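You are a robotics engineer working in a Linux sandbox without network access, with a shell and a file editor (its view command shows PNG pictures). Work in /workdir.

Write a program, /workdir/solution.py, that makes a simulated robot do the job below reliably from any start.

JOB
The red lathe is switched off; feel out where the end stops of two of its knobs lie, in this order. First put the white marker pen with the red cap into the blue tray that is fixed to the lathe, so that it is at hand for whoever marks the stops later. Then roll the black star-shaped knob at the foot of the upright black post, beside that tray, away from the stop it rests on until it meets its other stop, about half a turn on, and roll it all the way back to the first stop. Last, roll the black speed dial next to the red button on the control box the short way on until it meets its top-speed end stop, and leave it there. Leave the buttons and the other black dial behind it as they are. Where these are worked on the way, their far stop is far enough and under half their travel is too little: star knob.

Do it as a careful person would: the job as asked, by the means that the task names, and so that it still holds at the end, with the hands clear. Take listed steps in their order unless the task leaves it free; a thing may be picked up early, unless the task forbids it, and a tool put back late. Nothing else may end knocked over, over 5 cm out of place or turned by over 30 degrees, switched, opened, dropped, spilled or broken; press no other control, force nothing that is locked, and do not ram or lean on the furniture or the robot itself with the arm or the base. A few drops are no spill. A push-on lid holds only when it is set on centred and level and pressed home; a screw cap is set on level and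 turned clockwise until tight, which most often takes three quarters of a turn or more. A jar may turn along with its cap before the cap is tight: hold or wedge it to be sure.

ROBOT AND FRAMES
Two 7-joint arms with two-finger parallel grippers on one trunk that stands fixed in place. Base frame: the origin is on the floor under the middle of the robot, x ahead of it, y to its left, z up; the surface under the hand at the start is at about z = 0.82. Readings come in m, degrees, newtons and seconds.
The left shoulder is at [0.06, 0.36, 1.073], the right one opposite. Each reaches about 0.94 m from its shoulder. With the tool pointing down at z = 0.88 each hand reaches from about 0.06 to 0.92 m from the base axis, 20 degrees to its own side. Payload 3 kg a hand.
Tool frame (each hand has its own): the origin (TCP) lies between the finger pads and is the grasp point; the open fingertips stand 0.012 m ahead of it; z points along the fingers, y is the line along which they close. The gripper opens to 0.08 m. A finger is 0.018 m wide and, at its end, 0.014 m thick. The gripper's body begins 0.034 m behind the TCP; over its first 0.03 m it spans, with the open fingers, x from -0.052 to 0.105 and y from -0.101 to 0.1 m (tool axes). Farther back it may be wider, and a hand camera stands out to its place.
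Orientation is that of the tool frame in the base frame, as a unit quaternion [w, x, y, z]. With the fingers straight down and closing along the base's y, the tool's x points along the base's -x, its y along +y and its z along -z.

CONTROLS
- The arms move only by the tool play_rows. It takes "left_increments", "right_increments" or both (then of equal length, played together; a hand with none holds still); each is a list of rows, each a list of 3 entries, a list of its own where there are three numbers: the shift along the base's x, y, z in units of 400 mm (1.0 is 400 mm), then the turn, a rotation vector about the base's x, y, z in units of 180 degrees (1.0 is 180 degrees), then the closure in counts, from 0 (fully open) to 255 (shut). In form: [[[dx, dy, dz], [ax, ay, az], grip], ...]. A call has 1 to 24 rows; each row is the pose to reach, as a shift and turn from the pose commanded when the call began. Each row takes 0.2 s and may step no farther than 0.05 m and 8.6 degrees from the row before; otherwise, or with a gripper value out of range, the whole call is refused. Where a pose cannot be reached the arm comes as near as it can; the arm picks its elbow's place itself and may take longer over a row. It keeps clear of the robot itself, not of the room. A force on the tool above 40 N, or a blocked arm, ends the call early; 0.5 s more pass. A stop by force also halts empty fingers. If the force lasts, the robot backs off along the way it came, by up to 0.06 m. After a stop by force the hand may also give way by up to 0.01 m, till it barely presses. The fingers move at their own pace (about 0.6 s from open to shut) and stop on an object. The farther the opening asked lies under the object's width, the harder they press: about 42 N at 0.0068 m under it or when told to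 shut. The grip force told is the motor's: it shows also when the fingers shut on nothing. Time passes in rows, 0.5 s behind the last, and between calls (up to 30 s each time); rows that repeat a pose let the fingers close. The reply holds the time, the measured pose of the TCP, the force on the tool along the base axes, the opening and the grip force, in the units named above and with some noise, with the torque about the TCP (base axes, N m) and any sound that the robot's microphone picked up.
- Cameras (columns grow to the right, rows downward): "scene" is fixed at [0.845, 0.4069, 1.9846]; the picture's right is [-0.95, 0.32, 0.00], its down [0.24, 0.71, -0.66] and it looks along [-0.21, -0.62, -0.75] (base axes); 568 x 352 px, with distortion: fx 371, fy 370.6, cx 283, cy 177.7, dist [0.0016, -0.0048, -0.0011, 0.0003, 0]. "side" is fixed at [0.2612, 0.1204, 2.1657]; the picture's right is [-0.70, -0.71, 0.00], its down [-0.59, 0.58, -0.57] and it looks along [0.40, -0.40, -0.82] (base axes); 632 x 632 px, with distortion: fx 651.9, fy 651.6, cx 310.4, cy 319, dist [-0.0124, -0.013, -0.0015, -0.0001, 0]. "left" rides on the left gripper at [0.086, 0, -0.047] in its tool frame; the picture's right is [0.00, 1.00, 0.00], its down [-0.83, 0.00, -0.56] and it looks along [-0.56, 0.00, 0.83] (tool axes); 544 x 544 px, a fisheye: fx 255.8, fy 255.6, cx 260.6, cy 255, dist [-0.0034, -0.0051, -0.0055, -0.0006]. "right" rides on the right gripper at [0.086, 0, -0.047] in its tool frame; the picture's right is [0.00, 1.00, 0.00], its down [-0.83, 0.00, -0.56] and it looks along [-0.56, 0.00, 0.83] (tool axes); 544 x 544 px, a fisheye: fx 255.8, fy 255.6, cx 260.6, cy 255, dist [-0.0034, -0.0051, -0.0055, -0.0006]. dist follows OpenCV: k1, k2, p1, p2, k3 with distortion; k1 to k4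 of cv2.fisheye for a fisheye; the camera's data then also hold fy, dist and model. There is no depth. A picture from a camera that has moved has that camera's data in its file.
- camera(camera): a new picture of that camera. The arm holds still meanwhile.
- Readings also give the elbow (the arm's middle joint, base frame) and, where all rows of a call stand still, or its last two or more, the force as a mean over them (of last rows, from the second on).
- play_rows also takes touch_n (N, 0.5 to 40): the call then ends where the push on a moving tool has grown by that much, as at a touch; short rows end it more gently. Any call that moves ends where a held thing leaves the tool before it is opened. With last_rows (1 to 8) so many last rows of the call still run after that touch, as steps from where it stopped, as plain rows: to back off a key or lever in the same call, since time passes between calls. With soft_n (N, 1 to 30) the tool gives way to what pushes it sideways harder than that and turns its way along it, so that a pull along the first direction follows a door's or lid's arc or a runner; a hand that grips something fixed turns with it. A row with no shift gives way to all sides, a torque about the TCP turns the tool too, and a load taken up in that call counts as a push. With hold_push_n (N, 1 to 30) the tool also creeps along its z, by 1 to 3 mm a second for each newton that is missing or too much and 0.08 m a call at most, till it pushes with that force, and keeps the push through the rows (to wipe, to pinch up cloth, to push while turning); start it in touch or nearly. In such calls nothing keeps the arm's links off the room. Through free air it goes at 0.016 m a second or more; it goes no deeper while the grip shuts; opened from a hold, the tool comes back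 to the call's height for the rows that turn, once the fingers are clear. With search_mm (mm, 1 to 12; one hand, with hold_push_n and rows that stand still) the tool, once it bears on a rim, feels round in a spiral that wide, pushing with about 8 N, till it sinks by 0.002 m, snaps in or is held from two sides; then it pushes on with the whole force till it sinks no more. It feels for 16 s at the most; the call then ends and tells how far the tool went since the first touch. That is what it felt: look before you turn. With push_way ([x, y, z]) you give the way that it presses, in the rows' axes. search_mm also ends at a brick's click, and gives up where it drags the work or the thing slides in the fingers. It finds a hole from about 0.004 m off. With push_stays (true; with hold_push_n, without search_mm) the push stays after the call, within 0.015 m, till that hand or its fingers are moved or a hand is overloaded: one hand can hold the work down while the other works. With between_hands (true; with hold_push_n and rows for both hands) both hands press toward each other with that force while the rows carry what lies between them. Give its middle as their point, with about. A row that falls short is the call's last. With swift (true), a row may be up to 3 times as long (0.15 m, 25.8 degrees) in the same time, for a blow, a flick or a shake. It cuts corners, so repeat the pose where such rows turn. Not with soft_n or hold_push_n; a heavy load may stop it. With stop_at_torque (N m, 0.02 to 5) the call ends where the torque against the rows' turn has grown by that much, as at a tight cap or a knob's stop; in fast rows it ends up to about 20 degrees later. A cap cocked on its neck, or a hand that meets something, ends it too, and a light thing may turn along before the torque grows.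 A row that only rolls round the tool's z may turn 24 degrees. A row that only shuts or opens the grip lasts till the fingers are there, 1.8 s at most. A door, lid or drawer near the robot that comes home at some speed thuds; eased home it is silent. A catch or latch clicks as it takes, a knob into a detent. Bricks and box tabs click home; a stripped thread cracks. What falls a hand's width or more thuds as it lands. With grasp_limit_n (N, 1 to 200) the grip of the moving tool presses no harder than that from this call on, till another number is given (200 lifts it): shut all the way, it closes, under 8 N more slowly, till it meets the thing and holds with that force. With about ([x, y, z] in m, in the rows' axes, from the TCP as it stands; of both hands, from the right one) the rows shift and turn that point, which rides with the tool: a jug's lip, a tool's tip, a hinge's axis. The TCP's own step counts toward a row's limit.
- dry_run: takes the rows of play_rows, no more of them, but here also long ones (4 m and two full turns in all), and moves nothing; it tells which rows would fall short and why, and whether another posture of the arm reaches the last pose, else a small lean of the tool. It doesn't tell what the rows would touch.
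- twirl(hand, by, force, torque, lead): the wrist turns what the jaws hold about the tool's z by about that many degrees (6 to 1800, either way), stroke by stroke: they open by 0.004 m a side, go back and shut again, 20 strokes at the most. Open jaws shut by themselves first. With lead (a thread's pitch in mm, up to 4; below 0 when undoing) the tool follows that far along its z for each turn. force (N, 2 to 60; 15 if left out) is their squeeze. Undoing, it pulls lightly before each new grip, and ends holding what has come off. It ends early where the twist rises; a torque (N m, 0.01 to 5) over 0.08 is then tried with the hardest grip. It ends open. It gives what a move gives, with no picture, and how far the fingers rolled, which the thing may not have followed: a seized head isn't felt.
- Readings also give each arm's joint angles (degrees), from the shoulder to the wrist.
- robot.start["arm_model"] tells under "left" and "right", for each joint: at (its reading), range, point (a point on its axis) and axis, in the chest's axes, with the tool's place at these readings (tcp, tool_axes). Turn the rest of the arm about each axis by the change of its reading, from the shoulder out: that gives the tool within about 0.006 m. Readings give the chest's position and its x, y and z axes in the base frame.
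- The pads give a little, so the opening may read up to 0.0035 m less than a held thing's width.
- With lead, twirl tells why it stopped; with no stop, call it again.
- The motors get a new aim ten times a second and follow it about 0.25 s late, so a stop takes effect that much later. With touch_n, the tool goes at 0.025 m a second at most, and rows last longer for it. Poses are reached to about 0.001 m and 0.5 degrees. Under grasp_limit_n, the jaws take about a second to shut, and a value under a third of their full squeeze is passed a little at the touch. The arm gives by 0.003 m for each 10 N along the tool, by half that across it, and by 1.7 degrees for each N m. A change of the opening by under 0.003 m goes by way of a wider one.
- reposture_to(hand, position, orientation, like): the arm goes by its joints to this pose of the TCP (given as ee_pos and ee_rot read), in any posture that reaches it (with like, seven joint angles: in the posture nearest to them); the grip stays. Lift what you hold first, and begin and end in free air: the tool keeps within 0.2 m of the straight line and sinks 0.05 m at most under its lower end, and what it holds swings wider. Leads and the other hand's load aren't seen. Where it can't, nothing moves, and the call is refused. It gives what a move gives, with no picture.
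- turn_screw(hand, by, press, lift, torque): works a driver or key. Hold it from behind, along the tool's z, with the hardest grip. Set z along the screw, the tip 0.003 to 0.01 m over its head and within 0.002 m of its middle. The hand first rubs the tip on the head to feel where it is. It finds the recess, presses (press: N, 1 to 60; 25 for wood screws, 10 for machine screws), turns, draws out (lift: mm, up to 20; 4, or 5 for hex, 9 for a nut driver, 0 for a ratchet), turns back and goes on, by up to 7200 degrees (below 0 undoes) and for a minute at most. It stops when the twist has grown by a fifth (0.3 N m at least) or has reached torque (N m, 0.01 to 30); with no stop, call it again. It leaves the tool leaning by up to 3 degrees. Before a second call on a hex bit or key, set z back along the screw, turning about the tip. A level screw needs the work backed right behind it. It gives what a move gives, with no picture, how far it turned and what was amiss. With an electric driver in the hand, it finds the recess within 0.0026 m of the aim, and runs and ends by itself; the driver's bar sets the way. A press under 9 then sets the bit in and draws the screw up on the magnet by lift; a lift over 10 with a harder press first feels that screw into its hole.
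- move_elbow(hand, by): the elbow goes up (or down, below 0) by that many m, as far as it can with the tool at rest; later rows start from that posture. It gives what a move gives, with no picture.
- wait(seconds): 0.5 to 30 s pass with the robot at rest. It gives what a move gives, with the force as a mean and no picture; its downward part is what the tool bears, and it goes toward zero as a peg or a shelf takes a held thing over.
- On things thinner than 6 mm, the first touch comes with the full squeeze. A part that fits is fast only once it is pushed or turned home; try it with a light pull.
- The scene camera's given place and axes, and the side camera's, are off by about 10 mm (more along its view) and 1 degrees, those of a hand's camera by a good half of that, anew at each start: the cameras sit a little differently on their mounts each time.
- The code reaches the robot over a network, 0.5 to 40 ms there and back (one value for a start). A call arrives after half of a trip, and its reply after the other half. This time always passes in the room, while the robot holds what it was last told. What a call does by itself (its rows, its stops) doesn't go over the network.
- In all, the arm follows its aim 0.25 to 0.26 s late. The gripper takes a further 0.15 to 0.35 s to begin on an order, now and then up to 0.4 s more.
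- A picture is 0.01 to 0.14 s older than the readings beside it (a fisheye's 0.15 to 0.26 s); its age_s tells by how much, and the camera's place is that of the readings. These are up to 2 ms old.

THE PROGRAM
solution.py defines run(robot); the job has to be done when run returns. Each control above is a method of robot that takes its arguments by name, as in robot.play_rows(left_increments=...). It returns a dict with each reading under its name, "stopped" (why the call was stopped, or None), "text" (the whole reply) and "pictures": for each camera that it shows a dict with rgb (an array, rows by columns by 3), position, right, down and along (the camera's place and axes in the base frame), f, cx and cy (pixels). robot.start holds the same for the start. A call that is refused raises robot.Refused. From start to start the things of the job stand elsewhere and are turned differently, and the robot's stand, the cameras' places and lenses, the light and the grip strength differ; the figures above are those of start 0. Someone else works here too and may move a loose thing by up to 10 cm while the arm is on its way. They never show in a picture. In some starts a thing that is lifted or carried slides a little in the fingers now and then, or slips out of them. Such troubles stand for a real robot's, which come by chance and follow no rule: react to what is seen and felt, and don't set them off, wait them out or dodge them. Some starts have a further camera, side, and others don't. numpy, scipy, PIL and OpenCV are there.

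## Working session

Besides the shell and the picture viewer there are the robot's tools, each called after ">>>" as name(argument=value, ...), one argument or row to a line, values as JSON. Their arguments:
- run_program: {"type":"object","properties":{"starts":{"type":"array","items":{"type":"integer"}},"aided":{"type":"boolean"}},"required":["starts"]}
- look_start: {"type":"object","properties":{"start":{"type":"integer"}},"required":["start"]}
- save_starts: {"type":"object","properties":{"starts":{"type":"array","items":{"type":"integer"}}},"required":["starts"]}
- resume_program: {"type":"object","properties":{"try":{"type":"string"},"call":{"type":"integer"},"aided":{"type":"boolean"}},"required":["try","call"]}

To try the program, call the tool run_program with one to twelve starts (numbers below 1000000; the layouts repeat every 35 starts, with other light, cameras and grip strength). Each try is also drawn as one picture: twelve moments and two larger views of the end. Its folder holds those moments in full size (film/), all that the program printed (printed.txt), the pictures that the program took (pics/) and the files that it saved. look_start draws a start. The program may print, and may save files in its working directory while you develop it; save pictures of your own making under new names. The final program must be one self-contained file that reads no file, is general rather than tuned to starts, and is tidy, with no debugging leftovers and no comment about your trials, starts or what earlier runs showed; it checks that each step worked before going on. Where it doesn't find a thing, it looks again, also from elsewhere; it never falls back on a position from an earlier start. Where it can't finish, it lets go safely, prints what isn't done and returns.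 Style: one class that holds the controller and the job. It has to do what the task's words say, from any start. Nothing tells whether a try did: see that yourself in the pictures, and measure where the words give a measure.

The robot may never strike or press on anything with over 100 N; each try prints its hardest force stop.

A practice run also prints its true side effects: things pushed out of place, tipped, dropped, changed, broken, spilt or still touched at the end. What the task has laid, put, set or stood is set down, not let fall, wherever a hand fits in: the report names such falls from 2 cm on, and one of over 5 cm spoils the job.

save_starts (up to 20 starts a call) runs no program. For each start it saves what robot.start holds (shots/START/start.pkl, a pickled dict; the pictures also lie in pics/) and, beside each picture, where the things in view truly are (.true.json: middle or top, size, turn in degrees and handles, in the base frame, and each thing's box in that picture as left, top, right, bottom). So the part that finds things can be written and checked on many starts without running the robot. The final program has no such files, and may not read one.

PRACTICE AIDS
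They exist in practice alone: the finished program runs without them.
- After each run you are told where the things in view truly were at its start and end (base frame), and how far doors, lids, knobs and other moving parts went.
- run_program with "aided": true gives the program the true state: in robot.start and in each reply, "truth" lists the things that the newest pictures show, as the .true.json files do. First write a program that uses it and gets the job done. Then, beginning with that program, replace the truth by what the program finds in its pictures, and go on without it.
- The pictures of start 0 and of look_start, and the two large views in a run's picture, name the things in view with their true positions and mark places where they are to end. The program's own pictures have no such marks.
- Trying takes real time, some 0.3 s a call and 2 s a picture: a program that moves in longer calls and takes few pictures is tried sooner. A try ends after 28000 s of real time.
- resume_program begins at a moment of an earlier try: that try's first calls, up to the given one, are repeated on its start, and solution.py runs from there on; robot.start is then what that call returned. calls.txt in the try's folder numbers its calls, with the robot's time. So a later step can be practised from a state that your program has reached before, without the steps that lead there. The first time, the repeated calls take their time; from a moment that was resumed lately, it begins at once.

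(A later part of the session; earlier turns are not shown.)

View /workdir/runs/021_start14/film.png

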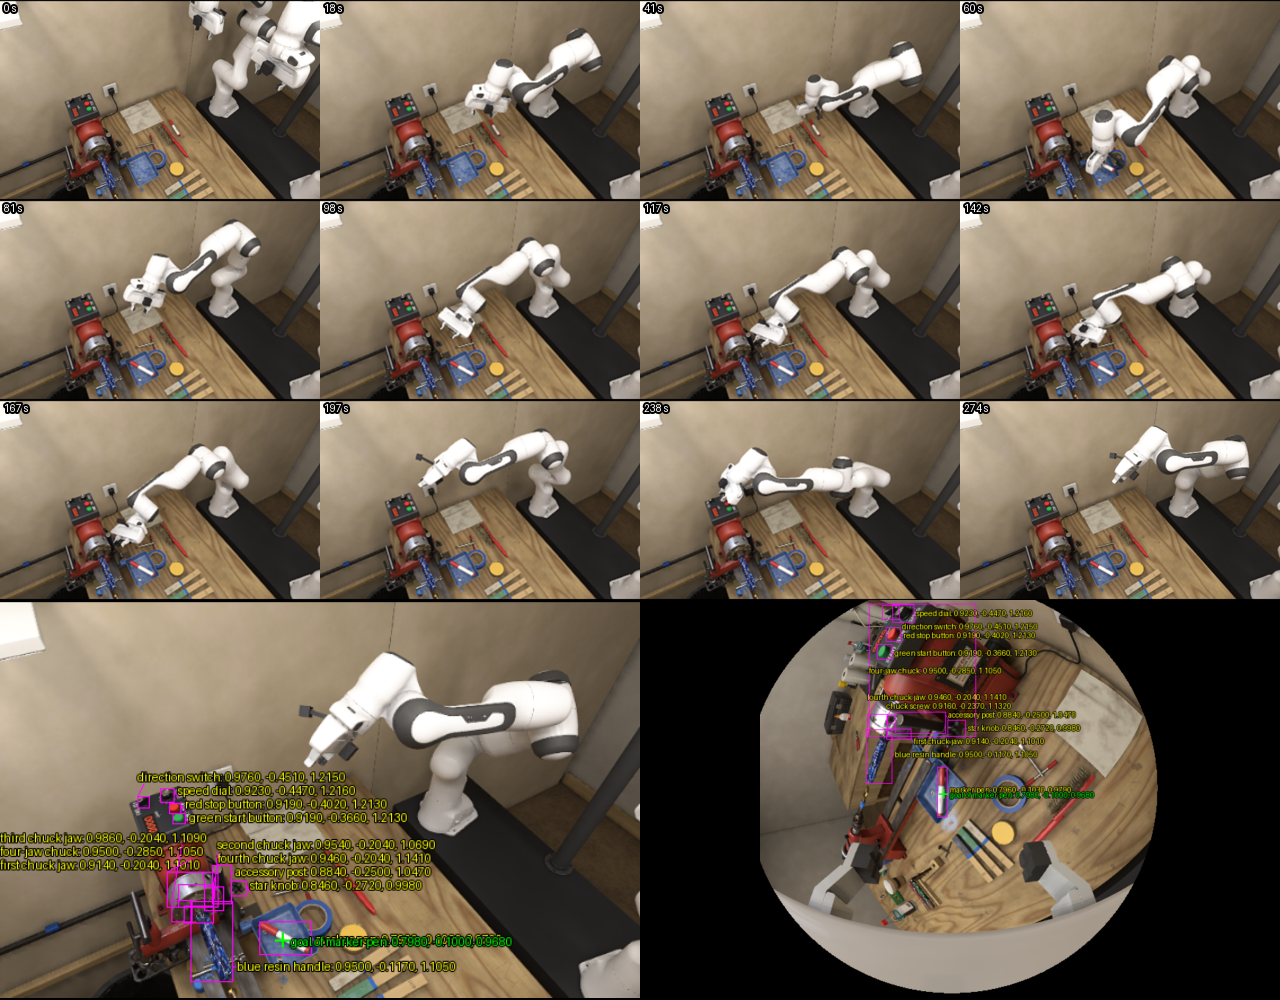

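```bash
cd /workdir; ls; cat build.sh; wc -l src/*.py; cat src/0_head.py src/1_motion.py
```

```text
__pycache__
aided_v1.py
base.py
build.sh
cam.py
data.py
exp.sh
fake.py
geo.py
kin.py
mont.py
pics
runs
shots
solution.py
src
start0
t.py
truth.py
v
vt.py
x0.npy
zoom.py
cd /workdir; cat src/0_head.py src/1_motion.py src/2_vision.py src/3_job.py > solution.py
[ "$1" = dev ] && cat src/dev_tail.py >> solution.py
python3 -m py_compile solution.py; wc -l solution.py
   93 src/0_head.py
  162 src/1_motion.py
  255 src/2_vision.py
  392 src/3_job.py
   91 src/dev_aided.py
   16 src/dev_knob.py
   31 src/dev_tail.py
   20 src/e1.py
   21 src/e2.py
   11 src/e3.py
 1092 total
"""Puts the marker pen into the lathe's tray, then feels out the end stops of two knobs.

The right arm does the work and its hand camera finds everything. Lengths are in
metres and angles in degrees. Lathe axes: x away from the operator, y along the bed
toward the tailstock, z up.
"""
import cv2
import numpy as np
from scipy.optimize import least_squares
from scipy.spatial.transform import Rotation

X, Y, Z = np.eye(3)

BENCH_Z = 0.82
FULL_OPENING = 0.08
FINGERTIP = 0.012
FINGER_HALF_WIDTH = 0.009
ARM_GIVE = 0.00015

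# The pen, along its axis from its middle; the cap is at the positive end.
PEN_HALF = 0.0675
PEN_RADIUS = 0.0084
PEN_CAP_RADIUS = 0.009
PEN_BARREL = (-0.0598, 0.0202)

# The lathe's parts in its own axes, from the middle of the tray's floor.
TRAY_OVER_BENCH = 0.148
TRAY_HALF = np.array([0.056, 0.0735])
TRAY_DEPTH = 0.027
TRAY_TAPER = 0.008
TRAY_CORNER = 0.012
TRAY_DIAGONAL = 122.0
RED_BUTTON = np.array([0.121, -0.302, 0.2485])
DIAL_TOP = np.array([0.125, -0.347, 0.2573])
DIAL_CAP_RADIUS = 0.010
DIAL_WIDTH = 0.0256
DIAL_LAST_MARK = 135.0
KNOB_FACE = np.array([0.041, -0.176, 0.030])
KNOB_HEADING = 30.0
KNOB_WIDTH = 0.0316
KNOB_SPAN = 0.0378
KNOB_GRIP = 32.0
KNOB_TRAVEL = 180.0
KNOB_STIFF = 30.0
# The corners of one of the star's four lobes, as angle and radius.
KNOB_LOBE = ((-33.0, 0.0096), (-9.0, 0.0183), (9.0, 0.0183), (33.0, 0.0096))

# Where the hand goes: offsets, and the heading, pitch and roll of the tool.
TRAY_STATIONS = (((-0.12, -0.12, 0.31), (0, 85, 0)), ((-0.18, -0.05, 0.19), (10, 80, 75)),
                 ((-0.16, -0.12, 0.19), (0, 70, -70)), ((-0.04, -0.02, 0.17), (15, 50, -150)),
                 ((-0.03, 0.03, 0.14), (20, 65, -80)))
BENCH_STATIONS = (((-0.03, 0, 0.35), (0, 90, 0)), ((0.13, 0, 0.28), (0, 90, 0)),
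                  ((0, 0.13, 0.28), (35, 90, 0)), ((0.03, -0.15, 0.28), (-35, 90, 0)))
DIAL_STATIONS = (((-0.10, 0.02, 0.06), (-5, 30, -150)), ((-0.10, -0.01, 0.045), (-15, 30, -170)),
                 ((-0.05, 0, 0.06), (-10, 40, -150)))
TRAY_APPROACH = np.array([-0.20, -0.08, 0.075])
DIAL_PITCH = 42.0


def unit(vector):
    return vector / np.maximum(np.linalg.norm(vector, axis=-1, keepdims=True), 1e-12)


def spin(axis, angle):
    """The matrix of a turn about an axis."""
    return cv2.Rodrigues(np.asarray(axis, float) * np.radians(angle))[0]


def level(angle):
    """Level unit vectors with the given headings."""
    angle = np.radians(angle)
    return np.stack([np.cos(angle), np.sin(angle), np.zeros_like(angle)], -1)


def heading_of(vector):
    return np.degrees(np.arctan2(vector[1], vector[0]))


def aim(heading, pitch, roll):
    """A tool orientation. Pitch 90 points down; with roll 0 the camera is under the hand."""
    return spin(Z, heading) @ spin(Y, pitch + 90) @ spin(Z, roll)


def wrap(angle, period=360.0):
    return (angle + period / 2) % period - period / 2


class LatheJob:
    """The controller of the right arm, its vision, and the job."""

    class Trouble(Exception):
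        """A step can't be done or didn't work."""

    def __init__(self, robot):
        self.robot = robot
        self.reading = robot.start
        self.model = {key: np.array(value, float) for key, value in robot.start["arm_model"]["right"].items()}
        self.chest = np.array(robot.start["chest position"], float)
        self.shoulder = self.chest + self.model["point"][0]
        self.pos, self.rot = self.measured()
        self.closure = 0
        self.rng = np.random.default_rng(0)
        self.views = []
        self.matches = []
        self.mount = np.zeros(6)
        self.bench_z = BENCH_Z
        self.tray = None
        self.yaw = 0.0
        self.pen_rest = None
        self.knob_hold = None

    # ------------------------------------------------------------------ readings

    def measured(self):
        w, x, y, z = self.reading["right_ee_rot"]
        return np.array(self.reading["right_ee_pos"], float), Rotation.from_quat([x, y, z, w]).as_matrix()

    def joints(self):
        return np.array(self.reading["right_joint angles"], float)

    def opening(self):
        return self.reading["right_opening"]

    def rest(self):
        """Lets the arm settle; returns the mean force on the tool."""
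        self.reading = self.robot.wait(seconds=0.5)
        return np.array(self.reading.get("right_mean force", self.reading["right_force"]))

    # ------------------------------------------------------------------ postures

    def chain(self, joints):
        """The tool's position and axes and the elbow's position at these joint angles."""
        model, turn, shift, elbow = self.model, np.eye(3), self.chest, None
        for index, point in enumerate(model["point"]):
            if index == 3:
                elbow = turn @ point + shift
            step = spin(model["axis"][index], joints[index] - model["at"][index])
            shift = shift + turn @ (point - step @ point)
            turn = turn @ step
        return turn @ model["tcp"] + shift, turn @ model["tool_axes"].T, elbow

    def posture(self, pos, rot, seed):
        """Joint angles for a pose, and their strain (0 is comfortable, over 10 is no use).

        The elbow is kept on the inner side of the shoulder, where the room is free.
        """
        low, high = self.model["range"].T
        margin = np.array([15, 15, 15, 8, 15, 15, 15])

        def misfit(joints):
            tool, axes, elbow = self.chain(joints)
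            inward = elbow[1] - self.shoulder[1]
            return np.concatenate([
                (tool - pos) * 1000, cv2.Rodrigues(axes @ rot.T)[0].ravel() * 300,
                [(inward - np.clip(inward, 0.07, 0.22)) * 30, max(0.0, 10 - joints[1]) * 0.2,
                 max(0.0, 45 - joints[3]) * 0.2],
                np.maximum(0, margin - np.minimum(joints - low, high - joints)) * 0.3,
                (joints - seed) * 0.001])

        fit = least_squares(misfit, np.clip(seed, low + 1, high - 1), bounds=(low, high), x_scale=50,
                            ftol=1e-3, max_nfev=60)
        return fit.x, fit.cost

    def best_posture(self, pos, rot, wrist_over=False):
        """The easiest posture for a pose, with the wrist under the tool's axis or over it."""
        found = []
        for shoulder in ([40, 25, -40], [110, 30, -90]):
            seed = np.array(shoulder + [110, 135 if wrist_over else 15, 45, 0], float)
            rest = self.chain(seed)[1].T @ rot
            seed[6] = wrap(np.degrees(np.arctan2(rest[1, 0] - rest[0, 1], rest[0, 0] + rest[1, 1])) + 45) - 45
            for other_way in (0, -np.sign(seed[6] + 45) * 360)[:1 + (abs(seed[6] + 45) > 110)]:
                joints, strain = self.posture(pos, rot, seed + np.eye(7)[6] * other_way)
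                if (abs(joints[4]) > 100) != wrist_over and joints[5] < 0:
                    strain += 20
                found.append((strain + 0.002 * np.abs(joints - self.joints()).max(), joints))
        strain, joints = min(found, key=lambda entry: entry[0])
        return joints, strain

    def is_safe_swing(self, start, end):
        """Whether turning the joints evenly keeps the elbow in and the tool near a straight line."""
        poses = [self.chain(start + (end - start) * share) for share in np.linspace(0, 1, 15)]
        tools, elbows = np.array([pose[0] for pose in poses]), np.array([pose[2] for pose in poses])
        way = unit(tools[-1] - tools[0])
        along = np.clip((tools - tools[0]) @ way, 0, np.linalg.norm(tools[-1] - tools[0]))
        stray = np.linalg.norm(tools - tools[0] - along[:, None] * way, axis=1).max()
        return (stray < 0.08 and tools[:, 2].min() > min(tools[0, 2], tools[-1, 2]) - 0.025
                and elbows[:, 1].min() > min(elbows[0, 1], self.shoulder[1]) - 0.015)

    # ------------------------------------------------------------------ motion

    def travel(self, pos, rot, wrist_over=False):
        """Goes through free air by the joints, so that the posture is the planned one."""
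        joints, strain = self.best_posture(pos, rot, wrist_over)
        if strain > 10:
            raise self.Trouble(f"the place {np.round(pos, 3)} is out of reach")
        self.swing(np.array(pos, float), rot, joints)

    def swing(self, pos, rot, joints, splits=3):
        start = self.joints()
        if not self.is_safe_swing(start, joints):
            if splits == 0:
                raise self.Trouble("there is no safe way for the arm")
            halfway = (start + joints) / 2
            via_pos, via_rot = (self.pos + pos) / 2, self.chain(halfway)[1]
            self.swing(via_pos, via_rot, self.posture(via_pos, via_rot, halfway)[0], splits - 1)
            self.swing(pos, rot, joints, splits - 1)
            return
        x, y, z, w = Rotation.from_matrix(rot).as_quat().tolist()
        self.reading = self.robot.reposture_to(hand="right", position=pos.tolist(), orientation=[w, x, y, z],
                                               like=joints.tolist())
        self.pos, self.rot = pos, rot
        if self.reading["stopped"]:
            self.pos, self.rot = self.measured()
            raise self.Trouble(self.reading["stopped"])

    def line(self, pos=None, rot=None, step=0.02, turn=5.0, hold=0, **options):
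        """Moves the tool in a straight line; returns whether it went all the way."""
        start_pos, start_rot = self.pos, self.rot
        shift = np.zeros(3) if pos is None else pos - start_pos
        twist = np.zeros(3) if rot is None else Rotation.from_matrix(rot @ start_rot.T).as_rotvec()
        count = int(np.ceil(max(np.linalg.norm(shift) / step, np.degrees(np.linalg.norm(twist)) / turn, 0.5)))
        shares = np.minimum(np.arange(1, count + hold + 1) / count, 1.0)
        done = 0.0
        for first in range(0, len(shares), 24):
            part = shares[first:first + 24]
            rows = [[(shift * share / 0.4).tolist(), (twist * share / np.pi).tolist(), self.closure]
                    for share in part - done]
            self.reading = self.robot.play_rows(right_increments=rows, **options)
            if self.reading["stopped"]:
                self.pos, self.rot = self.measured()
                return False
            done = part[-1]
            self.pos, self.rot = start_pos + shift * done, cv2.Rodrigues(twist * done)[0] @ start_rot
        return True

    def open_to(self, width):
        self.closure = int(round(255 * (1 - width / FULL_OPENING)))
        self.line(hold=3)

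    def grip(self, force):
        """Shuts the fingers and returns the width that they hold."""
        self.closure = 255
        self.line(hold=4, grasp_limit_n=force)
        return self.opening()

    def park_left_arm(self):
        shoulder = self.chest + self.robot.start["arm_model"]["left"]["point"][0]
        shift = shoulder + [0.26, -0.06, 0.36] - self.reading["left_ee_pos"]
        count = int(np.clip(np.ceil(np.linalg.norm(shift) / 0.035), 1, 24))
        rows = [[(shift * row / count / 0.4).tolist(), [0, 0, 0], 0] for row in range(1, count + 1)]
        self.reading = self.robot.play_rows(left_increments=rows)

    def on_lathe(self, place):
        return self.tray + spin(Z, self.yaw) @ place
```

```bash
cd /workdir; cat src/2_vision.py
```

```text
    # ------------------------------------------------------------------ camera

    def look(self):
        """A view from the hand camera, once the arm has settled."""
        self.rest()
        return self.view_of(self.robot.camera(camera="right")["pictures"]["right"])

    @staticmethod
    def view_of(picture):
        """A picture with its colour maps; they are NaN outside the lens and on the hand's body."""
        rows, columns = np.indices(picture["rgb"].shape[:2])
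        across, down = (columns - picture["cx"]) / picture["f"], (rows - picture["cy"]) / picture["f"]
        clear = (np.hypot(across, down) < 1.05) & (down < 0.66 - 0.2 * across ** 2)
        rgb = cv2.GaussianBlur(picture["rgb"].astype(np.float32), (0, 0), 0.6)
        rgb[~clear] = np.nan
        red, green, blue = cv2.split(rgb)
        bright = rgb.max(2) + 20
        axes = Rotation.from_matrix(np.transpose([picture["right"], picture["down"], picture["along"]]))
        return dict(picture, axes=axes.as_matrix(), clear=clear,
                    red=np.clip(np.minimum(red - green, red - 2 * green + blue) / bright / 0.45, 0, 1),
                    blue=np.clip((blue - red) / bright / 0.35, -0.5, 1),
                    pale=np.log((rgb.min(2) + 20) ** 2 / bright), shade=np.log(rgb + 10))

    def camera_pose(self, view):
        """The camera's true place and axes."""
        return (view["position"] + view["axes"] @ self.mount[3:],
                view["axes"] @ cv2.Rodrigues(self.mount[:3])[0])

    @staticmethod
    def stretch(view, angle):
        """The fisheye's ratio of picture radius to the angle off its axis."""
        return np.polyval([*view["dist"][::-1], 1], angle ** 2)

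    def bearings(self, view, pixels):
        """Unit vectors toward pixels, in the camera's axes."""
        flat = (pixels - [view["cx"], view["cy"]]) / [view["f"], view["fy"]]
        angle = radius = np.linalg.norm(flat, axis=-1, keepdims=True)
        for _ in range(4):
            angle = radius / self.stretch(view, angle)
        return np.concatenate([unit(flat) * np.sin(angle), np.cos(angle)], -1)

    def sample(self, view, colour, points):
        """A colour map's values where the points (one row for each guess) are seen."""
        place, axes = self.camera_pose(view)
        local = (points - place).reshape(len(points), -1, 3) @ axes
        radius = np.hypot(local[..., 0], local[..., 1]) + 1e-9
        angle = np.arctan2(radius, local[..., 2])
        scale = angle * self.stretch(view, angle) / radius
        columns = (local[..., 0] * scale * view["f"] + view["cx"]).astype(np.float32)
        rows = (local[..., 1] * scale * view["fy"] + view["cy"]).astype(np.float32)
        values = cv2.remap(view[colour], columns, rows, cv2.INTER_LINEAR, borderValue=(np.nan,) * 3)
        return values.reshape(points.shape[:-1] + values.shape[2:])

    def contrast(self, view, colour, inside, outside):
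        return np.nan_to_num(self.sample(view, colour, inside) - self.sample(view, colour, outside))

    def spots(self, view, colour, least, height, cell):
        """The cells of a level plane in which this colour is seen."""
        place, axes = self.camera_pose(view)
        rays = self.bearings(view, np.argwhere(view[colour] > least)[:, ::-1]) @ axes.T
        rays = rays[rays[:, 2] < -0.3]
        points = place + rays * (height - place[2]) / rays[:, 2:]
        cells = np.unique(np.round(points[:, :2] / cell), axis=0) * cell
        return np.column_stack([cells, np.full(len(cells), height)])

    def calibrate(self, views):
        """Finds how the camera sits on its mount: rays to a feature from two views must meet."""
        sift = cv2.SIFT_create(contrastThreshold=0.015, enable_precise_upscale=True)
        for view in views:
            keys, marks = sift.detectAndCompute(cv2.cvtColor(view["rgb"], cv2.COLOR_RGB2GRAY),
                                                view["clear"].astype(np.uint8))
            if len(keys) < 20:
                continue
            view["marks"], view["rays"] = marks, self.bearings(view, np.array([key.pt for key in keys]))
            for other in self.views:
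                pairs = [(best.queryIdx, best.trainIdx)
                         for best, second in cv2.BFMatcher().knnMatch(marks, other["marks"], k=2)
                         if best.distance < 0.7 * second.distance
                         and view["rays"][best.queryIdx] @ other["rays"][best.trainIdx] < 0.9999]
                if len(pairs) >= 8 and np.linalg.norm(np.subtract(view["position"], other["position"])) > 0.02:
                    self.matches.append((view, other, *np.transpose(pairs)))
            self.views.append(view)

        def misses(mount):
            self.mount, result = mount, [np.zeros(0)]
            for view, other, own, theirs in self.matches:
                (place, axes), (other_place, other_axes) = self.camera_pose(view), self.camera_pose(other)
                ray, other_ray = view["rays"][own] @ axes.T, other["rays"][theirs] @ other_axes.T
                normal, other_normal = np.cross(other_place - place, [ray, other_ray])
                result.append(view["f"] * (normal * other_ray).sum(1)
                              / np.sqrt((normal ** 2 + other_normal ** 2).sum(1)))
            return np.concatenate(result)

        mount = self.mount
        for gate in (15.0, 3.0, 1.5):
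            kept = np.abs(misses(mount)) < gate
            if kept.sum() < 100:
                raise self.Trouble("the pictures have too little in common to calibrate the camera")
            mount = least_squares(lambda trial: misses(trial)[kept], mount, loss="cauchy", f_scale=gate / 6,
                                  x_scale=0.01).x
        self.mount = mount

    # ------------------------------------------------------------------ finding things

    def fit(self, score, guesses, spread):
        """The best parameters and their score, bred from the best guesses in ever finer steps.

        score(parameters, gap) rates each row by contrasts over this gap to each side of an outline.
        """
        def fittest(trials, gap):
            scores = [score(trials[first:first + 2000], gap) for first in range(0, len(trials), 2000)]
            return trials[np.argsort(np.concatenate(scores))[-40:]]

        elite = fittest(guesses, spread[0])
        for scale in np.geomspace(1, 0.04, 25):
            parent, one, other = elite[self.rng.integers(len(elite), size=(3, 400))]
            children = (parent + (one - other) * self.rng.uniform(0, 0.8, (400, 1))
                        + self.rng.normal(size=parent.shape) * spread * scale * 0.6)
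            elite = fittest(np.vstack([elite, children]), max(spread[0] * scale, 0.0013))
        return elite[-1], score(elite[-1:], 0.0025)[0]

    @staticmethod
    def grid(rows, *columns):
        """Each row, continued with each combination of the further columns' values."""
        rest = np.reshape(np.meshgrid(*columns), (len(columns), -1)).T
        return np.hstack([np.repeat(rows, len(rest), 0), np.tile(rest, (len(rows), 1))])

    def tray_score(self, views, poses, gap):
        """How well a tray's outline (x, y, z of the floor, yaw, swell) parts blue from the rest."""
        quarter = np.array([0, 0, 0, 0, 30, 60, 90, 90, 90, 90])
        shares = np.array([[1, .2], [1, .5], [1, .75], *[[1, 1]] * 4, [.75, 1], [.5, 1], [.2, 1]])
        corner = np.column_stack([shares * (TRAY_HALF - TRAY_CORNER), np.full(10, TRAY_DEPTH)])
        mirrors = np.array([[1, 1, 1], [1, -1, 1], [-1, 1, 1], [-1, -1, 1]])[:, None]
        frames = Rotation.from_euler("z", poses[:, 3:4], degrees=True).as_matrix().transpose(0, 2, 1)
        outward = (level(quarter) * mirrors).reshape(-1, 3) @ frames
        rim = poses[:, None, :3] + (corner * mirrors).reshape(-1, 3) @ frames
        rim += outward * (TRAY_CORNER + poses[:, None, 4:])
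        foot = rim - outward * TRAY_TAPER - Z * TRAY_DEPTH
        total = 0.0
        for view in views:
            place = self.camera_pose(view)[0]
            foot_seen = place + (foot - place) * (rim - place)[..., 2:] / (foot - place)[..., 2:]
            edge = rim + outward * np.maximum(0, ((foot_seen - rim) * outward).sum(-1, keepdims=True))
            total += self.contrast(view, "blue", edge - outward * gap, edge + outward * gap).mean(1)
        return total / len(views)

    def pen_cues(self, view, middles, ways, gap):
        """Contrasts that pens with these middles and directions to the cap would show.

        They are, in this order: both sides of the white barrel, the red cap's sides, its seam with
        the barrel, the red plug's seam, and the two ends.
        """
        toward = self.camera_pose(view)[0] - middles
        sides = unit(np.cross(ways, toward))
        frames = np.stack([ways, sides, np.cross(sides, ways)], 1)

        def points(alongs, acrosses, radius):
            along, across = np.meshgrid(alongs, acrosses)
            local = np.stack([along, across, np.sqrt(np.maximum(0, radius ** 2 - across ** 2))], -1)
            return (middles[:, None] + local.reshape(-1, 3) @ frames).reshape(-1, *local.shape)

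        def flanks(colour, alongs, radius):
            inside, outside = (points(alongs, np.array([-half, half]), radius) for half in (radius - gap, radius + gap))
            return np.clip(self.contrast(view, colour, inside, outside), -1, 1).mean(2)

        def seam(along, step):
            inside, outside = (points([place], np.linspace(-0.005, 0.005, 4), PEN_RADIUS)
                               for place in (along + step, along - step))
            return self.contrast(view, "red", inside, outside).mean((1, 2))

        def tip(sign):
            face_seen = np.sign((toward * ways).sum(1, keepdims=True) * sign - PEN_HALF)
            edge = middles + ways * sign * PEN_HALF - frames[:, 2] * face_seen * 0.9 * PEN_RADIUS
            beyond = unit(ways * sign - frames[:, 2] * face_seen) * gap
            return self.contrast(view, "red", (edge - beyond)[:, None], (edge + beyond)[:, None])[:, 0]

        plug, collar = PEN_BARREL
        barrel = flanks("pale", np.linspace(plug + 0.004, collar - 0.006, 9), PEN_RADIUS)
        cap = flanks("red", np.linspace(collar + 0.004, PEN_HALF - 0.008, 5), PEN_CAP_RADIUS)
        return np.column_stack([barrel, cap.mean(1), seam(collar, gap), seam(plug, -gap), (tip(1) + tip(-1)) / 2])

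    def search_pen(self, view, floor_z, centre, reach, loose=False):
        """The best pen within reach of a centre: its middle, the direction to its cap, its score.

        It lies on a level floor, or if loose, maybe aslant on something over that floor.
        """
        def ways(poses):
            slope = np.radians(poses[:, 4:])
            return level(poses[:, 3]) * np.cos(slope) + Z * np.sin(slope)

        def score(poses, gap):
            cues = self.pen_cues(view, poses[:, :3], ways(poses), gap)
            return (2 * cues.mean(1) + cues[:, :4].min(1)) / 3

        guesses = self.grid(self.spots(view, "red", 0.5, floor_z + PEN_RADIUS, 0.007), np.arange(0, 360, 8), [0])
        guesses[:, :3] -= ways(guesses) * (PEN_BARREL[1] + PEN_HALF) / 2
        guesses = guesses[np.linalg.norm((guesses[:, :3] - centre)[:, :2], axis=1) < reach]
        if len(guesses) == 0:
            return centre, X, 0.0
        pose, merit = self.fit(score, guesses, [0.005, 0.005, 0.01 * loose, 5, 8 * loose])
        return pose[:3], ways(pose[None])[0], merit

    def pen_in_hand(self, view):
        """The held pen's middle and direction in tool axes, and the score."""
        pos, rot = self.measured()

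        def in_tool(poses):
            angle = np.radians(poses[:, 2:])
            ways = X * np.cos(angle) + Z * np.sin(angle)
            return -ways * poses[:, :1] + np.cross(ways, Y) * poses[:, 1:2], ways

        def score(poses, gap):
            middles, ways = in_tool(poses)
            return self.pen_cues(view, pos + middles @ rot.T, ways @ rot.T, gap).mean(1)

        guesses = self.grid(np.arange(-0.06, 0.061, 0.003)[:, None], np.linspace(-0.012, 0.012, 9), np.arange(0, 360, 4))
        pose, merit = self.fit(score, guesses, [0.004, 0.003, 4])
        middles, ways = in_tool(pose[None])
        return middles[0], ways[0], merit

    def disc_score(self, views, colour, discs, gap):
        """How well level discs (x, y, z, radius) part this colour from the rest."""
        outward, gap = level(np.arange(0, 360, 15)), min(gap, 0.003)
        rim = discs[:, None, :3] + outward * discs[:, None, 3:]
        return np.mean([self.contrast(view, colour, rim - outward * gap, rim + outward * gap).mean(1)
                        for view in views], 0)

    def pointer_angle(self, views, dial):
        """Where the dial's white line points, clockwise from the lathe's x."""
        angles = np.arange(360.0)
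        spokes = dial + level(self.yaw - angles)[:, None] * np.linspace(0.005, 0.0125, 12)[:, None]
        beside = level(self.yaw - angles + 90)[:, None] * 0.0022
        ridge = sum(np.minimum(self.contrast(view, "pale", spokes, spokes + beside),
                               self.contrast(view, "pale", spokes, spokes - beside)).mean(1) for view in views)
        return angles[np.argmax(ridge)]

    def knob_score(self, views, poses, gap):
        """How well the edges of a star (x, y, z of its face, lobe angle) lie on edges in the views."""
        axis = level(self.yaw + KNOB_HEADING)
        face = np.array([np.cross(axis, Z), Z, np.zeros(3)])
        corners = np.array([level(angle + lobe) * radius for lobe in (0, 90, 180, 270) for angle, radius in KNOB_LOBE])
        edges = np.roll(corners, -1, 0) - corners
        outline = np.concatenate([corners + edges * share for share in (0.2, 0.5, 0.8)])
        outward = np.tile(unit(np.cross(edges, Z)), (3, 1))
        frames = Rotation.from_euler("z", poses[:, 3:], degrees=True).as_matrix().transpose(0, 2, 1) @ face
        inside = poses[:, None, :3] + (outline - outward * gap * 0.6) @ frames
        outside = poses[:, None, :3] + (outline + outward * gap * 0.6) @ frames
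        total = 0.0
        for view in views:
            inner, outer = self.sample(view, "shade", inside), self.sample(view, "shade", outside)
            own = np.median(inner, 1, keepdims=True)
            inner_step, outer_step = (np.tanh(3 * np.linalg.norm(shade - own, axis=-1)) for shade in (inner, outer))
            total += np.nan_to_num(outer_step - inner_step).mean(1)
        return total / len(views)
```

```bash
cd /workdir; cat src/3_job.py; cat src/dev_tail.py
```

```text
    # ------------------------------------------------------------------ the lathe

    def lathe_aim(self, heading, pitch, roll):
        return aim(self.yaw + heading, pitch, roll)

    def inspect(self, origin, stations):
        """Views from stations (offset from the origin, aim) that are given in the lathe's axes."""
        views = []
        for offset, angles in stations:
            self.travel(origin + spin(Z, self.yaw) @ offset, self.lathe_aim(*angles))
            views.append(self.look())
        return views

    def fit_tray(self, views, guesses, spread):
        pose, merit = self.fit(lambda poses, gap: self.tray_score(views, poses, gap), guesses, spread)
        self.tray, self.yaw = pose[:3], pose[3]
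        return merit

    def spot_tray(self, view):
        places = self.spots(view, "blue", 0.3, BENCH_Z + TRAY_OVER_BENCH + TRAY_DEPTH, 0.012) - Z * TRAY_DEPTH
        guesses = self.grid(places, np.arange(-30, 31, 10), [0])
        return len(places) > 0 and self.fit_tray([view], guesses, [0.008, 0.008, 0, 4, 0]) > 0.3

    def find_lathe(self):
        """Finds the tray from afar, then calibrates the camera on it and measures it from near by."""
        self.park_left_arm()
        view = self.view_of(self.robot.start["pictures"]["right"])
        for heading in (0, 25, -20, None):
            if self.spot_tray(view):
                views = self.inspect(self.tray, TRAY_STATIONS)
                self.calibrate(views)
                guess = np.array([[*self.tray, self.yaw, 0]])
                if self.fit_tray(views, guess, [0.012, 0.012, 0.012, 3, 0.001]) > 0.6:
                    self.bench_z = self.tray[2] - TRAY_OVER_BENCH
                    return
            if heading is not None:
                self.travel(np.array([0.55, -0.2, 1.35]), aim(heading, 85, 0))
                view = self.look()
        raise self.Trouble("the blue tray isn't to be seen")

    # ------------------------------------------------------------------ the pen

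    def see_pen(self, view, centre, reach):
        """The pen's middle and direction if this view shows it near the centre, else None."""
        found = []
        for floor_z, around, radius in ((self.bench_z, centre, reach), (self.tray[2], self.tray, 0.09)):
            if np.linalg.norm((around - centre)[:2]) < reach + radius:
                middle, way, merit = self.search_pen(view, floor_z, around, radius)
                found.append((merit + 0.08, middle, way))
                middle, way, merit = self.search_pen(view, floor_z, middle, 0.04, loose=True)
                found.append((merit, middle, way))
        merit, middle, way = max(found, key=lambda entry: entry[0])
        return (middle, way) if merit > 0.55 else None

    def find_pen(self):
        centre = np.array([0.45, -0.15, self.bench_z])
        for offset, angles in BENCH_STATIONS:
            self.travel(centre + offset, aim(*angles))
            pen = self.see_pen(self.look(), centre, 0.5)
            if pen:
                return pen
        pen = self.see_pen(self.inspect(self.tray, TRAY_STATIONS[-1:])[0], self.tray, 0.3)
        if pen:
            return pen
        raise self.Trouble("the pen isn't to be seen")

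    def lies_in_tray(self, middle, way):
        ends = (middle + np.outer([-1, 1], way) * PEN_HALF - self.tray) @ spin(Z, self.yaw)
        return bool(np.all(np.abs(ends[:, :2]) < TRAY_HALF) and np.all(np.abs(ends[:, 2] - 0.012) < 0.018))

    def holds_pen(self):
        return self.closure == 255 and abs(self.opening() - 2 * PEN_RADIUS) < 0.005

    @staticmethod
    def grasp_pose(middle, heading, lean):
        """The pose across a lying pen that keeps the fingertips just off what it lies on."""
        tips = FINGERTIP * np.cos(np.radians(lean)) + FINGER_HALF_WIDTH * np.sin(np.radians(abs(lean)))
        return middle + Z * (tips + 0.0025 - PEN_RADIUS), aim(heading, 90 + lean, 0)

    def pick_pen(self, middle, way):
        """Comes down on the pen, looking again on the way; returns whether it is then held."""
        for _ in range(4):
            options = [(heading_of(way) + turn, lean) for turn in (0, 180) for lean in (0, 10, 20)]
            heading, lean = min(options, key=lambda option: option[1] * 0.1
                                + self.best_posture(*self.grasp_pose(middle, *option))[1])
            self.travel(middle + Z * 0.10 + level(heading) * 0.04, aim(heading, 90 + lean, 0))
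            self.open_to(0.04)
            for tolerance, clearance in ((0.03, 0.035), (0.006, 0.0)):
                pen = self.see_pen(self.look(), middle, 0.15)
                if pen is None:
                    self.line(self.pos + Z * 0.06)
                    return False
                moved, turned = np.linalg.norm(pen[0] - middle), wrap(heading_of(pen[1]) - heading, 180)
                (middle, way), heading = pen, heading + turned
                if moved > tolerance or abs(turned) * np.pi / 180 * PEN_HALF > tolerance:
                    self.line(np.append(self.pos[:2], middle[2] + 0.10))
                    break
                pos, rot = self.grasp_pose(middle, heading, lean)
                if clearance:
                    self.line(pos + Z * clearance, rot)
                    continue
                if not self.line(pos, rot, step=0.01, touch_n=5):
                    self.line(self.pos + Z * 0.002)
                self.pen_rest = middle, heading
                self.grip(30)
                self.line(self.pos + Z * 0.06)
                return self.holds_pen()
        return False

    def pose_to_lay(self, place, heading, tilt):
        """The pose that has the held pen level at a place, judged from how it sits in the fingers.

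        The hand tilts about the pen by the given angle. Also tells whether the hold is a good one.
        """
        middle, way, merit = self.pen_in_hand(self.look())
        if merit < 0.35 or not self.holds_pen():
            raise self.Trouble("the pen isn't in the fingers")
        slant = wrap(np.degrees(np.arctan2(way[2], way[0])), 180)
        rot = spin(level(heading), tilt) @ aim(heading, 90 + np.clip(slant, -10, 25), 0)
        return place - rot @ middle, rot, -12 < slant < 27 and abs(middle @ way) < 0.028

    def lay_pen(self, pos, rot):
        """Lowers the pen until it rests, lets go and lifts the hand."""
        self.line(np.append(pos[:2], max(self.pos[2], pos[2] + 0.03)), rot)
        self.line(pos + Z * 0.03)
        self.line(pos - Z * 0.004, step=0.004, touch_n=3)
        if self.pos[2] > pos[2] + 0.006:
            self.grip(4)
            self.line(pos, step=0.004, touch_n=5)
        self.open_to(0.028)
        self.line(self.pos + Z * 0.09)

    def carry_pen(self):
        """Takes the held pen to the tray and lays it across; returns whether that went through."""
        heading = self.yaw + TRAY_DIAGONAL + 180
        place = self.tray + Z * PEN_CAP_RADIUS
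        pos, rot, good = self.pose_to_lay(place, heading, 12)
        if good:
            self.travel(self.on_lathe(TRAY_APPROACH), rot)
            self.travel(pos + Z * 0.05, rot)
            pos, rot, good = self.pose_to_lay(place, heading, 12)
            if good:
                self.lay_pen(pos, rot)
                return True
        self.put_pen_back()
        return False

    def put_pen_back(self):
        """Lays the held pen down where it was picked up."""
        place, heading = self.pen_rest
        if self.pos[2] > place[2] + 0.12:
            self.travel(self.on_lathe(TRAY_APPROACH), self.rot)
        self.travel(place + Z * 0.10, aim(heading, 90, 0))
        self.lay_pen(*self.pose_to_lay(place, heading, 0)[:2])

    def stow_pen(self):
        pen = None
        for _ in range(6):
            pen = pen or self.find_pen()
            if self.lies_in_tray(*pen):
                return
            try:
                laid = self.pick_pen(*pen) and self.carry_pen()
            except self.Trouble:
                if self.holds_pen():
                    raise
                laid = False
            pen = self.see_pen(self.look(), self.tray, 0.1) if laid else None
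            self.open_to(FULL_OPENING)
        raise self.Trouble("the pen wouldn't stay in the fingers")

    # ------------------------------------------------------------------ the star knob

    def knob_aim(self, roll):
        return self.lathe_aim(KNOB_HEADING, 0, roll)

    def knob_views(self, face, distance, rolls):
        views = []
        for roll in rolls:
            self.line(face - level(self.yaw + KNOB_HEADING) * distance, self.knob_aim(roll), turn=8)
            views.append(self.look())
        return views

    def fit_knob(self, views, face, spread):
        """The middle of the star's face, the angle of a lobe over the level, and the score."""
        pose, merit = self.fit(lambda poses, gap: self.knob_score(views, poses, gap),
                               self.grid(face[None], np.arange(0, 90, 5)), [spread, spread, spread, 5])
        return pose[:3], pose[3], merit

    def find_knob(self):
        expected, views = self.on_lathe(KNOB_FACE), []
        for distance in (0.07, 0.05, 0.09):
            views += self.knob_views(expected, distance, (-270, -335, -200))
            self.calibrate(views[-3:])
            face, lobe, merit = self.fit_knob(views, expected, 0.002)
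            if merit > 0.35 and np.linalg.norm(face - expected) < 0.008:
                return face, lobe, views
        raise self.Trouble("the star knob isn't to be seen")

    def grip_knob(self, face, lobe):
        """Takes the star with a pad across each of two pairs of lobes."""
        axis = level(self.yaw + KNOB_HEADING)
        self.line(face - axis * 0.06, self.knob_aim(-158 - wrap(lobe - 23, 90)), turn=8)
        self.line(face - axis * 0.025)
        if not self.line(face + axis * 0.002, step=0.01, touch_n=6):
            raise self.Trouble("something is in the way of the star knob")
        if abs(self.grip(KNOB_GRIP) - KNOB_WIDTH) > 0.002:
            raise self.Trouble("the fingers don't sit between the star's lobes")
        self.ease()

    def ease(self):
        """Gives way to the force on the gripped knob."""
        force = self.rest()
        if np.linalg.norm(force) > 2.5:
            self.line(self.pos + np.clip(force, -10, 10) * ARM_GIVE)

    def roll_knob(self, angle, rate, **options):
        """Rolls clockwise by an angle; returns where the knob then stands, anticlockwise from the first grip.

        Fingers that slip are spread by the lobes, which tells how far the knob has stayed behind.
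        """
        centre, first_rot = self.knob_hold
        self.line(rot=self.rot @ spin(Z, angle), turn=rate, **options)
        self.ease()
        seated, spread = np.degrees(np.arccos(np.clip([KNOB_WIDTH, self.opening()], 0, KNOB_SPAN) / KNOB_SPAN))
        slip = max(0.0, seated - spread)
        stands = wrap(-heading_of(first_rot.T @ self.measured()[1][:, 0]) - 90) + 90 + slip * np.sign(angle)
        if slip > 5 or np.linalg.norm(self.pos - centre) > 0.004:
            self.open_to(KNOB_SPAN + 0.007)
            self.line(centre, first_rot @ spin(Z, -stands))
            if self.grip(KNOB_GRIP) < KNOB_WIDTH - 0.002:
                raise self.Trouble("the fingers have lost the star knob")
        return stands

    def stiff_stroke(self, stands, angle, enough):
        """A slow roll, and if the knob doesn't follow enough, a brisk one, in which the fingers hold better."""
        after = self.roll_knob(angle, 1.5, stop_at_torque=1.1)
        if abs(after - stands) >= enough:
            return after
        return self.roll_knob(23 * np.sign(angle), 24, grasp_limit_n=17)

    def loosen_knob(self, first):
        """Rolls anticlockwise until two strokes running get no farther; returns where that is."""
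        stands, stalls = first, 0
        for _ in range(24):
            before, travel = stands, stands - first
            if travel > KNOB_TRAVEL + 20:
                break
            if travel < KNOB_STIFF:
                stands = self.stiff_stroke(stands, -15, 7)
            elif travel < KNOB_TRAVEL - 20:
                stands = self.roll_knob(-min(50, KNOB_TRAVEL - 12 - travel), 6, stop_at_torque=0.7)
            else:
                stands = self.roll_knob(-20, 1, stop_at_torque=0.3)
            stalls = stalls + 1 if stands - before < 1.5 else 0
            if stalls == 2:
                return stands
        raise self.Trouble("the star knob's far stop wasn't felt")

    def tighten_knob(self, stands, first):
        """Rolls back until the knob is on its first stop or a stroke gets no farther."""
        for _ in range(24):
            before, left = stands, stands - first
            if left > KNOB_STIFF + 5:
                stands = self.roll_knob(min(50, left - KNOB_STIFF), 6, stop_at_torque=0.8)
            else:
                stands = self.stiff_stroke(stands, np.clip(left + 2.5, 2.5, 15), min(7, left - 1))
                if stands - first < 0.6 or before - stands < 1:
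                    return
        raise self.Trouble("the star knob's first stop wasn't felt")

    def work_knob(self):
        axis = level(self.yaw + KNOB_HEADING)
        face = self.on_lathe(KNOB_FACE)
        above = face - axis * 0.14 + Z * 0.12, self.lathe_aim(KNOB_HEADING, 5, -250)
        self.open_to(0.055)
        self.inspect(face - axis * 0.16, [((0, 0.05, 0.15), (20, 55, -60))])
        self.travel(*above, wrist_over=True)
        self.travel(face - axis * 0.10, self.knob_aim(-270), wrist_over=True)

        face, lobe, views = self.find_knob()
        at_rest = self.fit_knob(views[:1], face, 0.0005)[1]
        self.grip_knob(face, lobe)
        self.knob_hold = self.pos, self.rot
        first = self.roll_knob(4, 1.5, stop_at_torque=1.1)
        travel = self.loosen_knob(first) - first
        if travel < KNOB_TRAVEL - 25:
            raise self.Trouble(f"the star knob sticks after {travel:.0f} degrees")
        short = travel
        for attempt in range(3):
            self.tighten_knob(first + short, first)
            self.open_to(0.055)
            self.line(face - axis * 0.07)
            short = wrap(self.fit_knob(self.knob_views(face, 0.07, [-270]), face, 0.0005)[1] - at_rest, 90)
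            if abs(short) < 3:
                break
            if attempt == 2:
                raise self.Trouble(f"the star knob stands {short:.0f} degrees off its first stop")
            self.grip_knob(face, lobe + short)
        print(f"The star knob's stops lie {travel:.0f} degrees apart; it is back on the first.")

        self.line(face - axis * 0.10)
        self.travel(*above, wrist_over=True)
        self.travel(face - axis * 0.16 + Z * 0.25, self.lathe_aim(0, 42, -60))

    # ------------------------------------------------------------------ the speed dial

    def find_dial(self):
        """The middle of the silver cap that lies next to the red button, and the views of it."""
        expected, views = self.on_lathe(DIAL_TOP), []
        for shift in ([0, 0, 0], [-0.02, 0.03, 0.02], [-0.02, -0.02, 0.04]):
            views += self.inspect(expected + shift, DIAL_STATIONS)
            self.calibrate(views[-len(DIAL_STATIONS):])
            places = expected + self.grid(np.linspace(-0.02, 0.02, 17)[:, None], np.linspace(-0.02, 0.02, 17), [0])
            cap, merit = self.fit(lambda discs, gap: self.disc_score(views, "pale", discs, gap),
                                  self.grid(places, [DIAL_CAP_RADIUS]), [0.004, 0.004, 0.004, 0.0004])
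            button = cap[:3] + self.on_lathe(RED_BUTTON) - expected
            beside_red = np.nanmean([self.sample(view, "red", button[None, None]) for view in views]) > 0.5
            if merit > 0.6 and beside_red:
                return cap[:3], views
        raise self.Trouble("the speed dial isn't to be seen")

    def stroke_dial(self, dial):
        """One clockwise stroke with a new grip; returns the turn if it met the stop, else None."""
        first, last = self.lathe_aim(10, DIAL_PITCH, 0), self.lathe_aim(-10, DIAL_PITCH, 0)
        if not self.line(dial, first, step=0.005, turn=3, touch_n=5):
            raise self.Trouble("something is in the way of the speed dial")
        if abs(self.grip(25) - DIAL_WIDTH) > 0.003:
            raise self.Trouble("the fingers don't hold the speed dial")
        self.rest()
        turned = None
        if not self.line(rot=last, turn=1.5, stop_at_torque=0.12):
            turned = heading_of(first[:, 2]) - heading_of(self.rot[:, 2])
            self.grip(10)
            self.line(rot=spin(Z, -2.5) @ self.rot, turn=1)
        self.open_to(DIAL_WIDTH + 0.0075)
        return turned

    def work_dial(self):
        dial, views = self.find_dial()
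        before = self.pointer_angle(views, dial)
        clear = dial + spin(Z, self.yaw) @ [-0.12, 0, 0.12]
        for _ in range(2):
            self.travel(clear, self.lathe_aim(0, DIAL_PITCH, -150))
            self.travel(clear, self.lathe_aim(0, DIAL_PITCH, 0))
            self.travel(dial + spin(Z, self.yaw) @ [-0.03, 0, 0.04], self.lathe_aim(10, DIAL_PITCH, 0))
            self.open_to(DIAL_WIDTH + 0.0075)
            self.line(dial + Z * 0.025)
            for _ in range(6):
                turned = self.stroke_dial(dial + Z * 0.0015)
                if turned is not None and turned < 4:
                    break
            self.line(dial + Z * 0.03)
            self.line(clear)
            self.open_to(FULL_OPENING)
            self.travel(clear, self.lathe_aim(0, DIAL_PITCH, -150))
            after = self.pointer_angle(self.inspect(dial, DIAL_STATIONS), dial)
            if abs(after - DIAL_LAST_MARK) < 8:
                print(f"The speed dial met its top-speed stop after {after - before:.0f} degrees.")
                self.travel(self.on_lathe([-0.2, -0.2, 0.33]), self.lathe_aim(0, 45, -120))
                return
        raise self.Trouble("the speed dial's pointer isn't on the last mark")

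    # ------------------------------------------------------------------ the job

    def let_go(self):
        """Sets down what is held, opens the fingers a little and draws the hand back."""
        try:
            if self.holds_pen():
                self.put_pen_back()
            else:
                self.open_to(min(self.opening() + 0.008, FULL_OPENING))
                self.line(self.pos - self.rot[:, 2] * 0.08)
        except (self.Trouble, self.robot.Refused) as trouble:
            print(f"The hand couldn't be drawn clear: {trouble}")

    def run(self):
        steps = [("finding the lathe", self.find_lathe), ("the pen into the tray", self.stow_pen),
                 ("the star knob there and back", self.work_knob), ("the speed dial to its stop", self.work_dial)]
        for index, (_, step) in enumerate(steps):
            try:
                step()
            except (self.Trouble, self.robot.Refused) as trouble:
                self.let_go()
                print(f"Not done: {', '.join(name for name, _ in steps[index:])} ({trouble}).")
                return
        print("The job is done.")


def run(robot):
    LatheJob(robot).run()


import pickle as _pk, sys as _sys
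np.set_printoptions(suppress=True, precision=4, linewidth=200)
_log = open('log.txt', 'w')
def _p(*a): print(*a, file=_log, flush=True)
class _Spy:
    def __init__(s, r): s.r = r; s.start = r.start; s.Refused = r.Refused; s.n = 0
    def __getattr__(s, name):
        def call(**k):
            who = [f.f_code.co_name for f in (_sys._getframe(i) for i in (2, 3))]
            s.n += 1; l = getattr(s.r, name)(**k)
            T = {t['name']: t for t in l.get('truth', [])}
            if name == 'camera':
                _pk.dump({a: b for a, b in l.items() if a != 'text'}, open(f'snap_{s.n:03d}_right.pkl', 'wb'))
                p = T.get('marker pen'); _p(s.n, 'camera', who, p and (p['centre'], p['yaw'], p['foot_top_z']))
            else:
                _p(s.n, name[:4], who, l['time'], l['right_ee_pos'], 'F', l['right_force'], 'M', l['right_moment'], l['right_opening'], l['right_gripper_force'], 'ey', l['right_elbow'][1],
                   [T[n]['now'] for n in ('star knob', 'speed dial') if n in T], ('STOP ' + l['stopped']) if l['stopped'] else '', l.get('sound', '') or '')
            return l
        return call
def _trace(name):
    f = getattr(LatheJob, name)
    def g(s, *a, **k):
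        try: r = f(s, *a, **k)
        except Exception as e: _p('  #', name, 'RAISED', repr(e)); raise
        _p('  #', name, r[:2] if name == 'find_knob' else r[0] if name == 'find_dial' else (r[0], r[2]) if name == 'pose_to_lay' else (r, s.tray, s.yaw) if name == 'fit_tray' else s.mount if name == 'calibrate' else r); return r
    setattr(LatheJob, name, g)
for _n in 'fit_tray calibrate search_pen see_pen pen_in_hand pick_pen carry_pen pose_to_lay put_pen_back lies_in_tray fit_knob find_knob roll_knob loosen_knob tighten_knob find_dial stroke_dial pointer_angle'.split(): _trace(_n)
def run(robot):
    LatheJob(_Spy(robot)).run()
```

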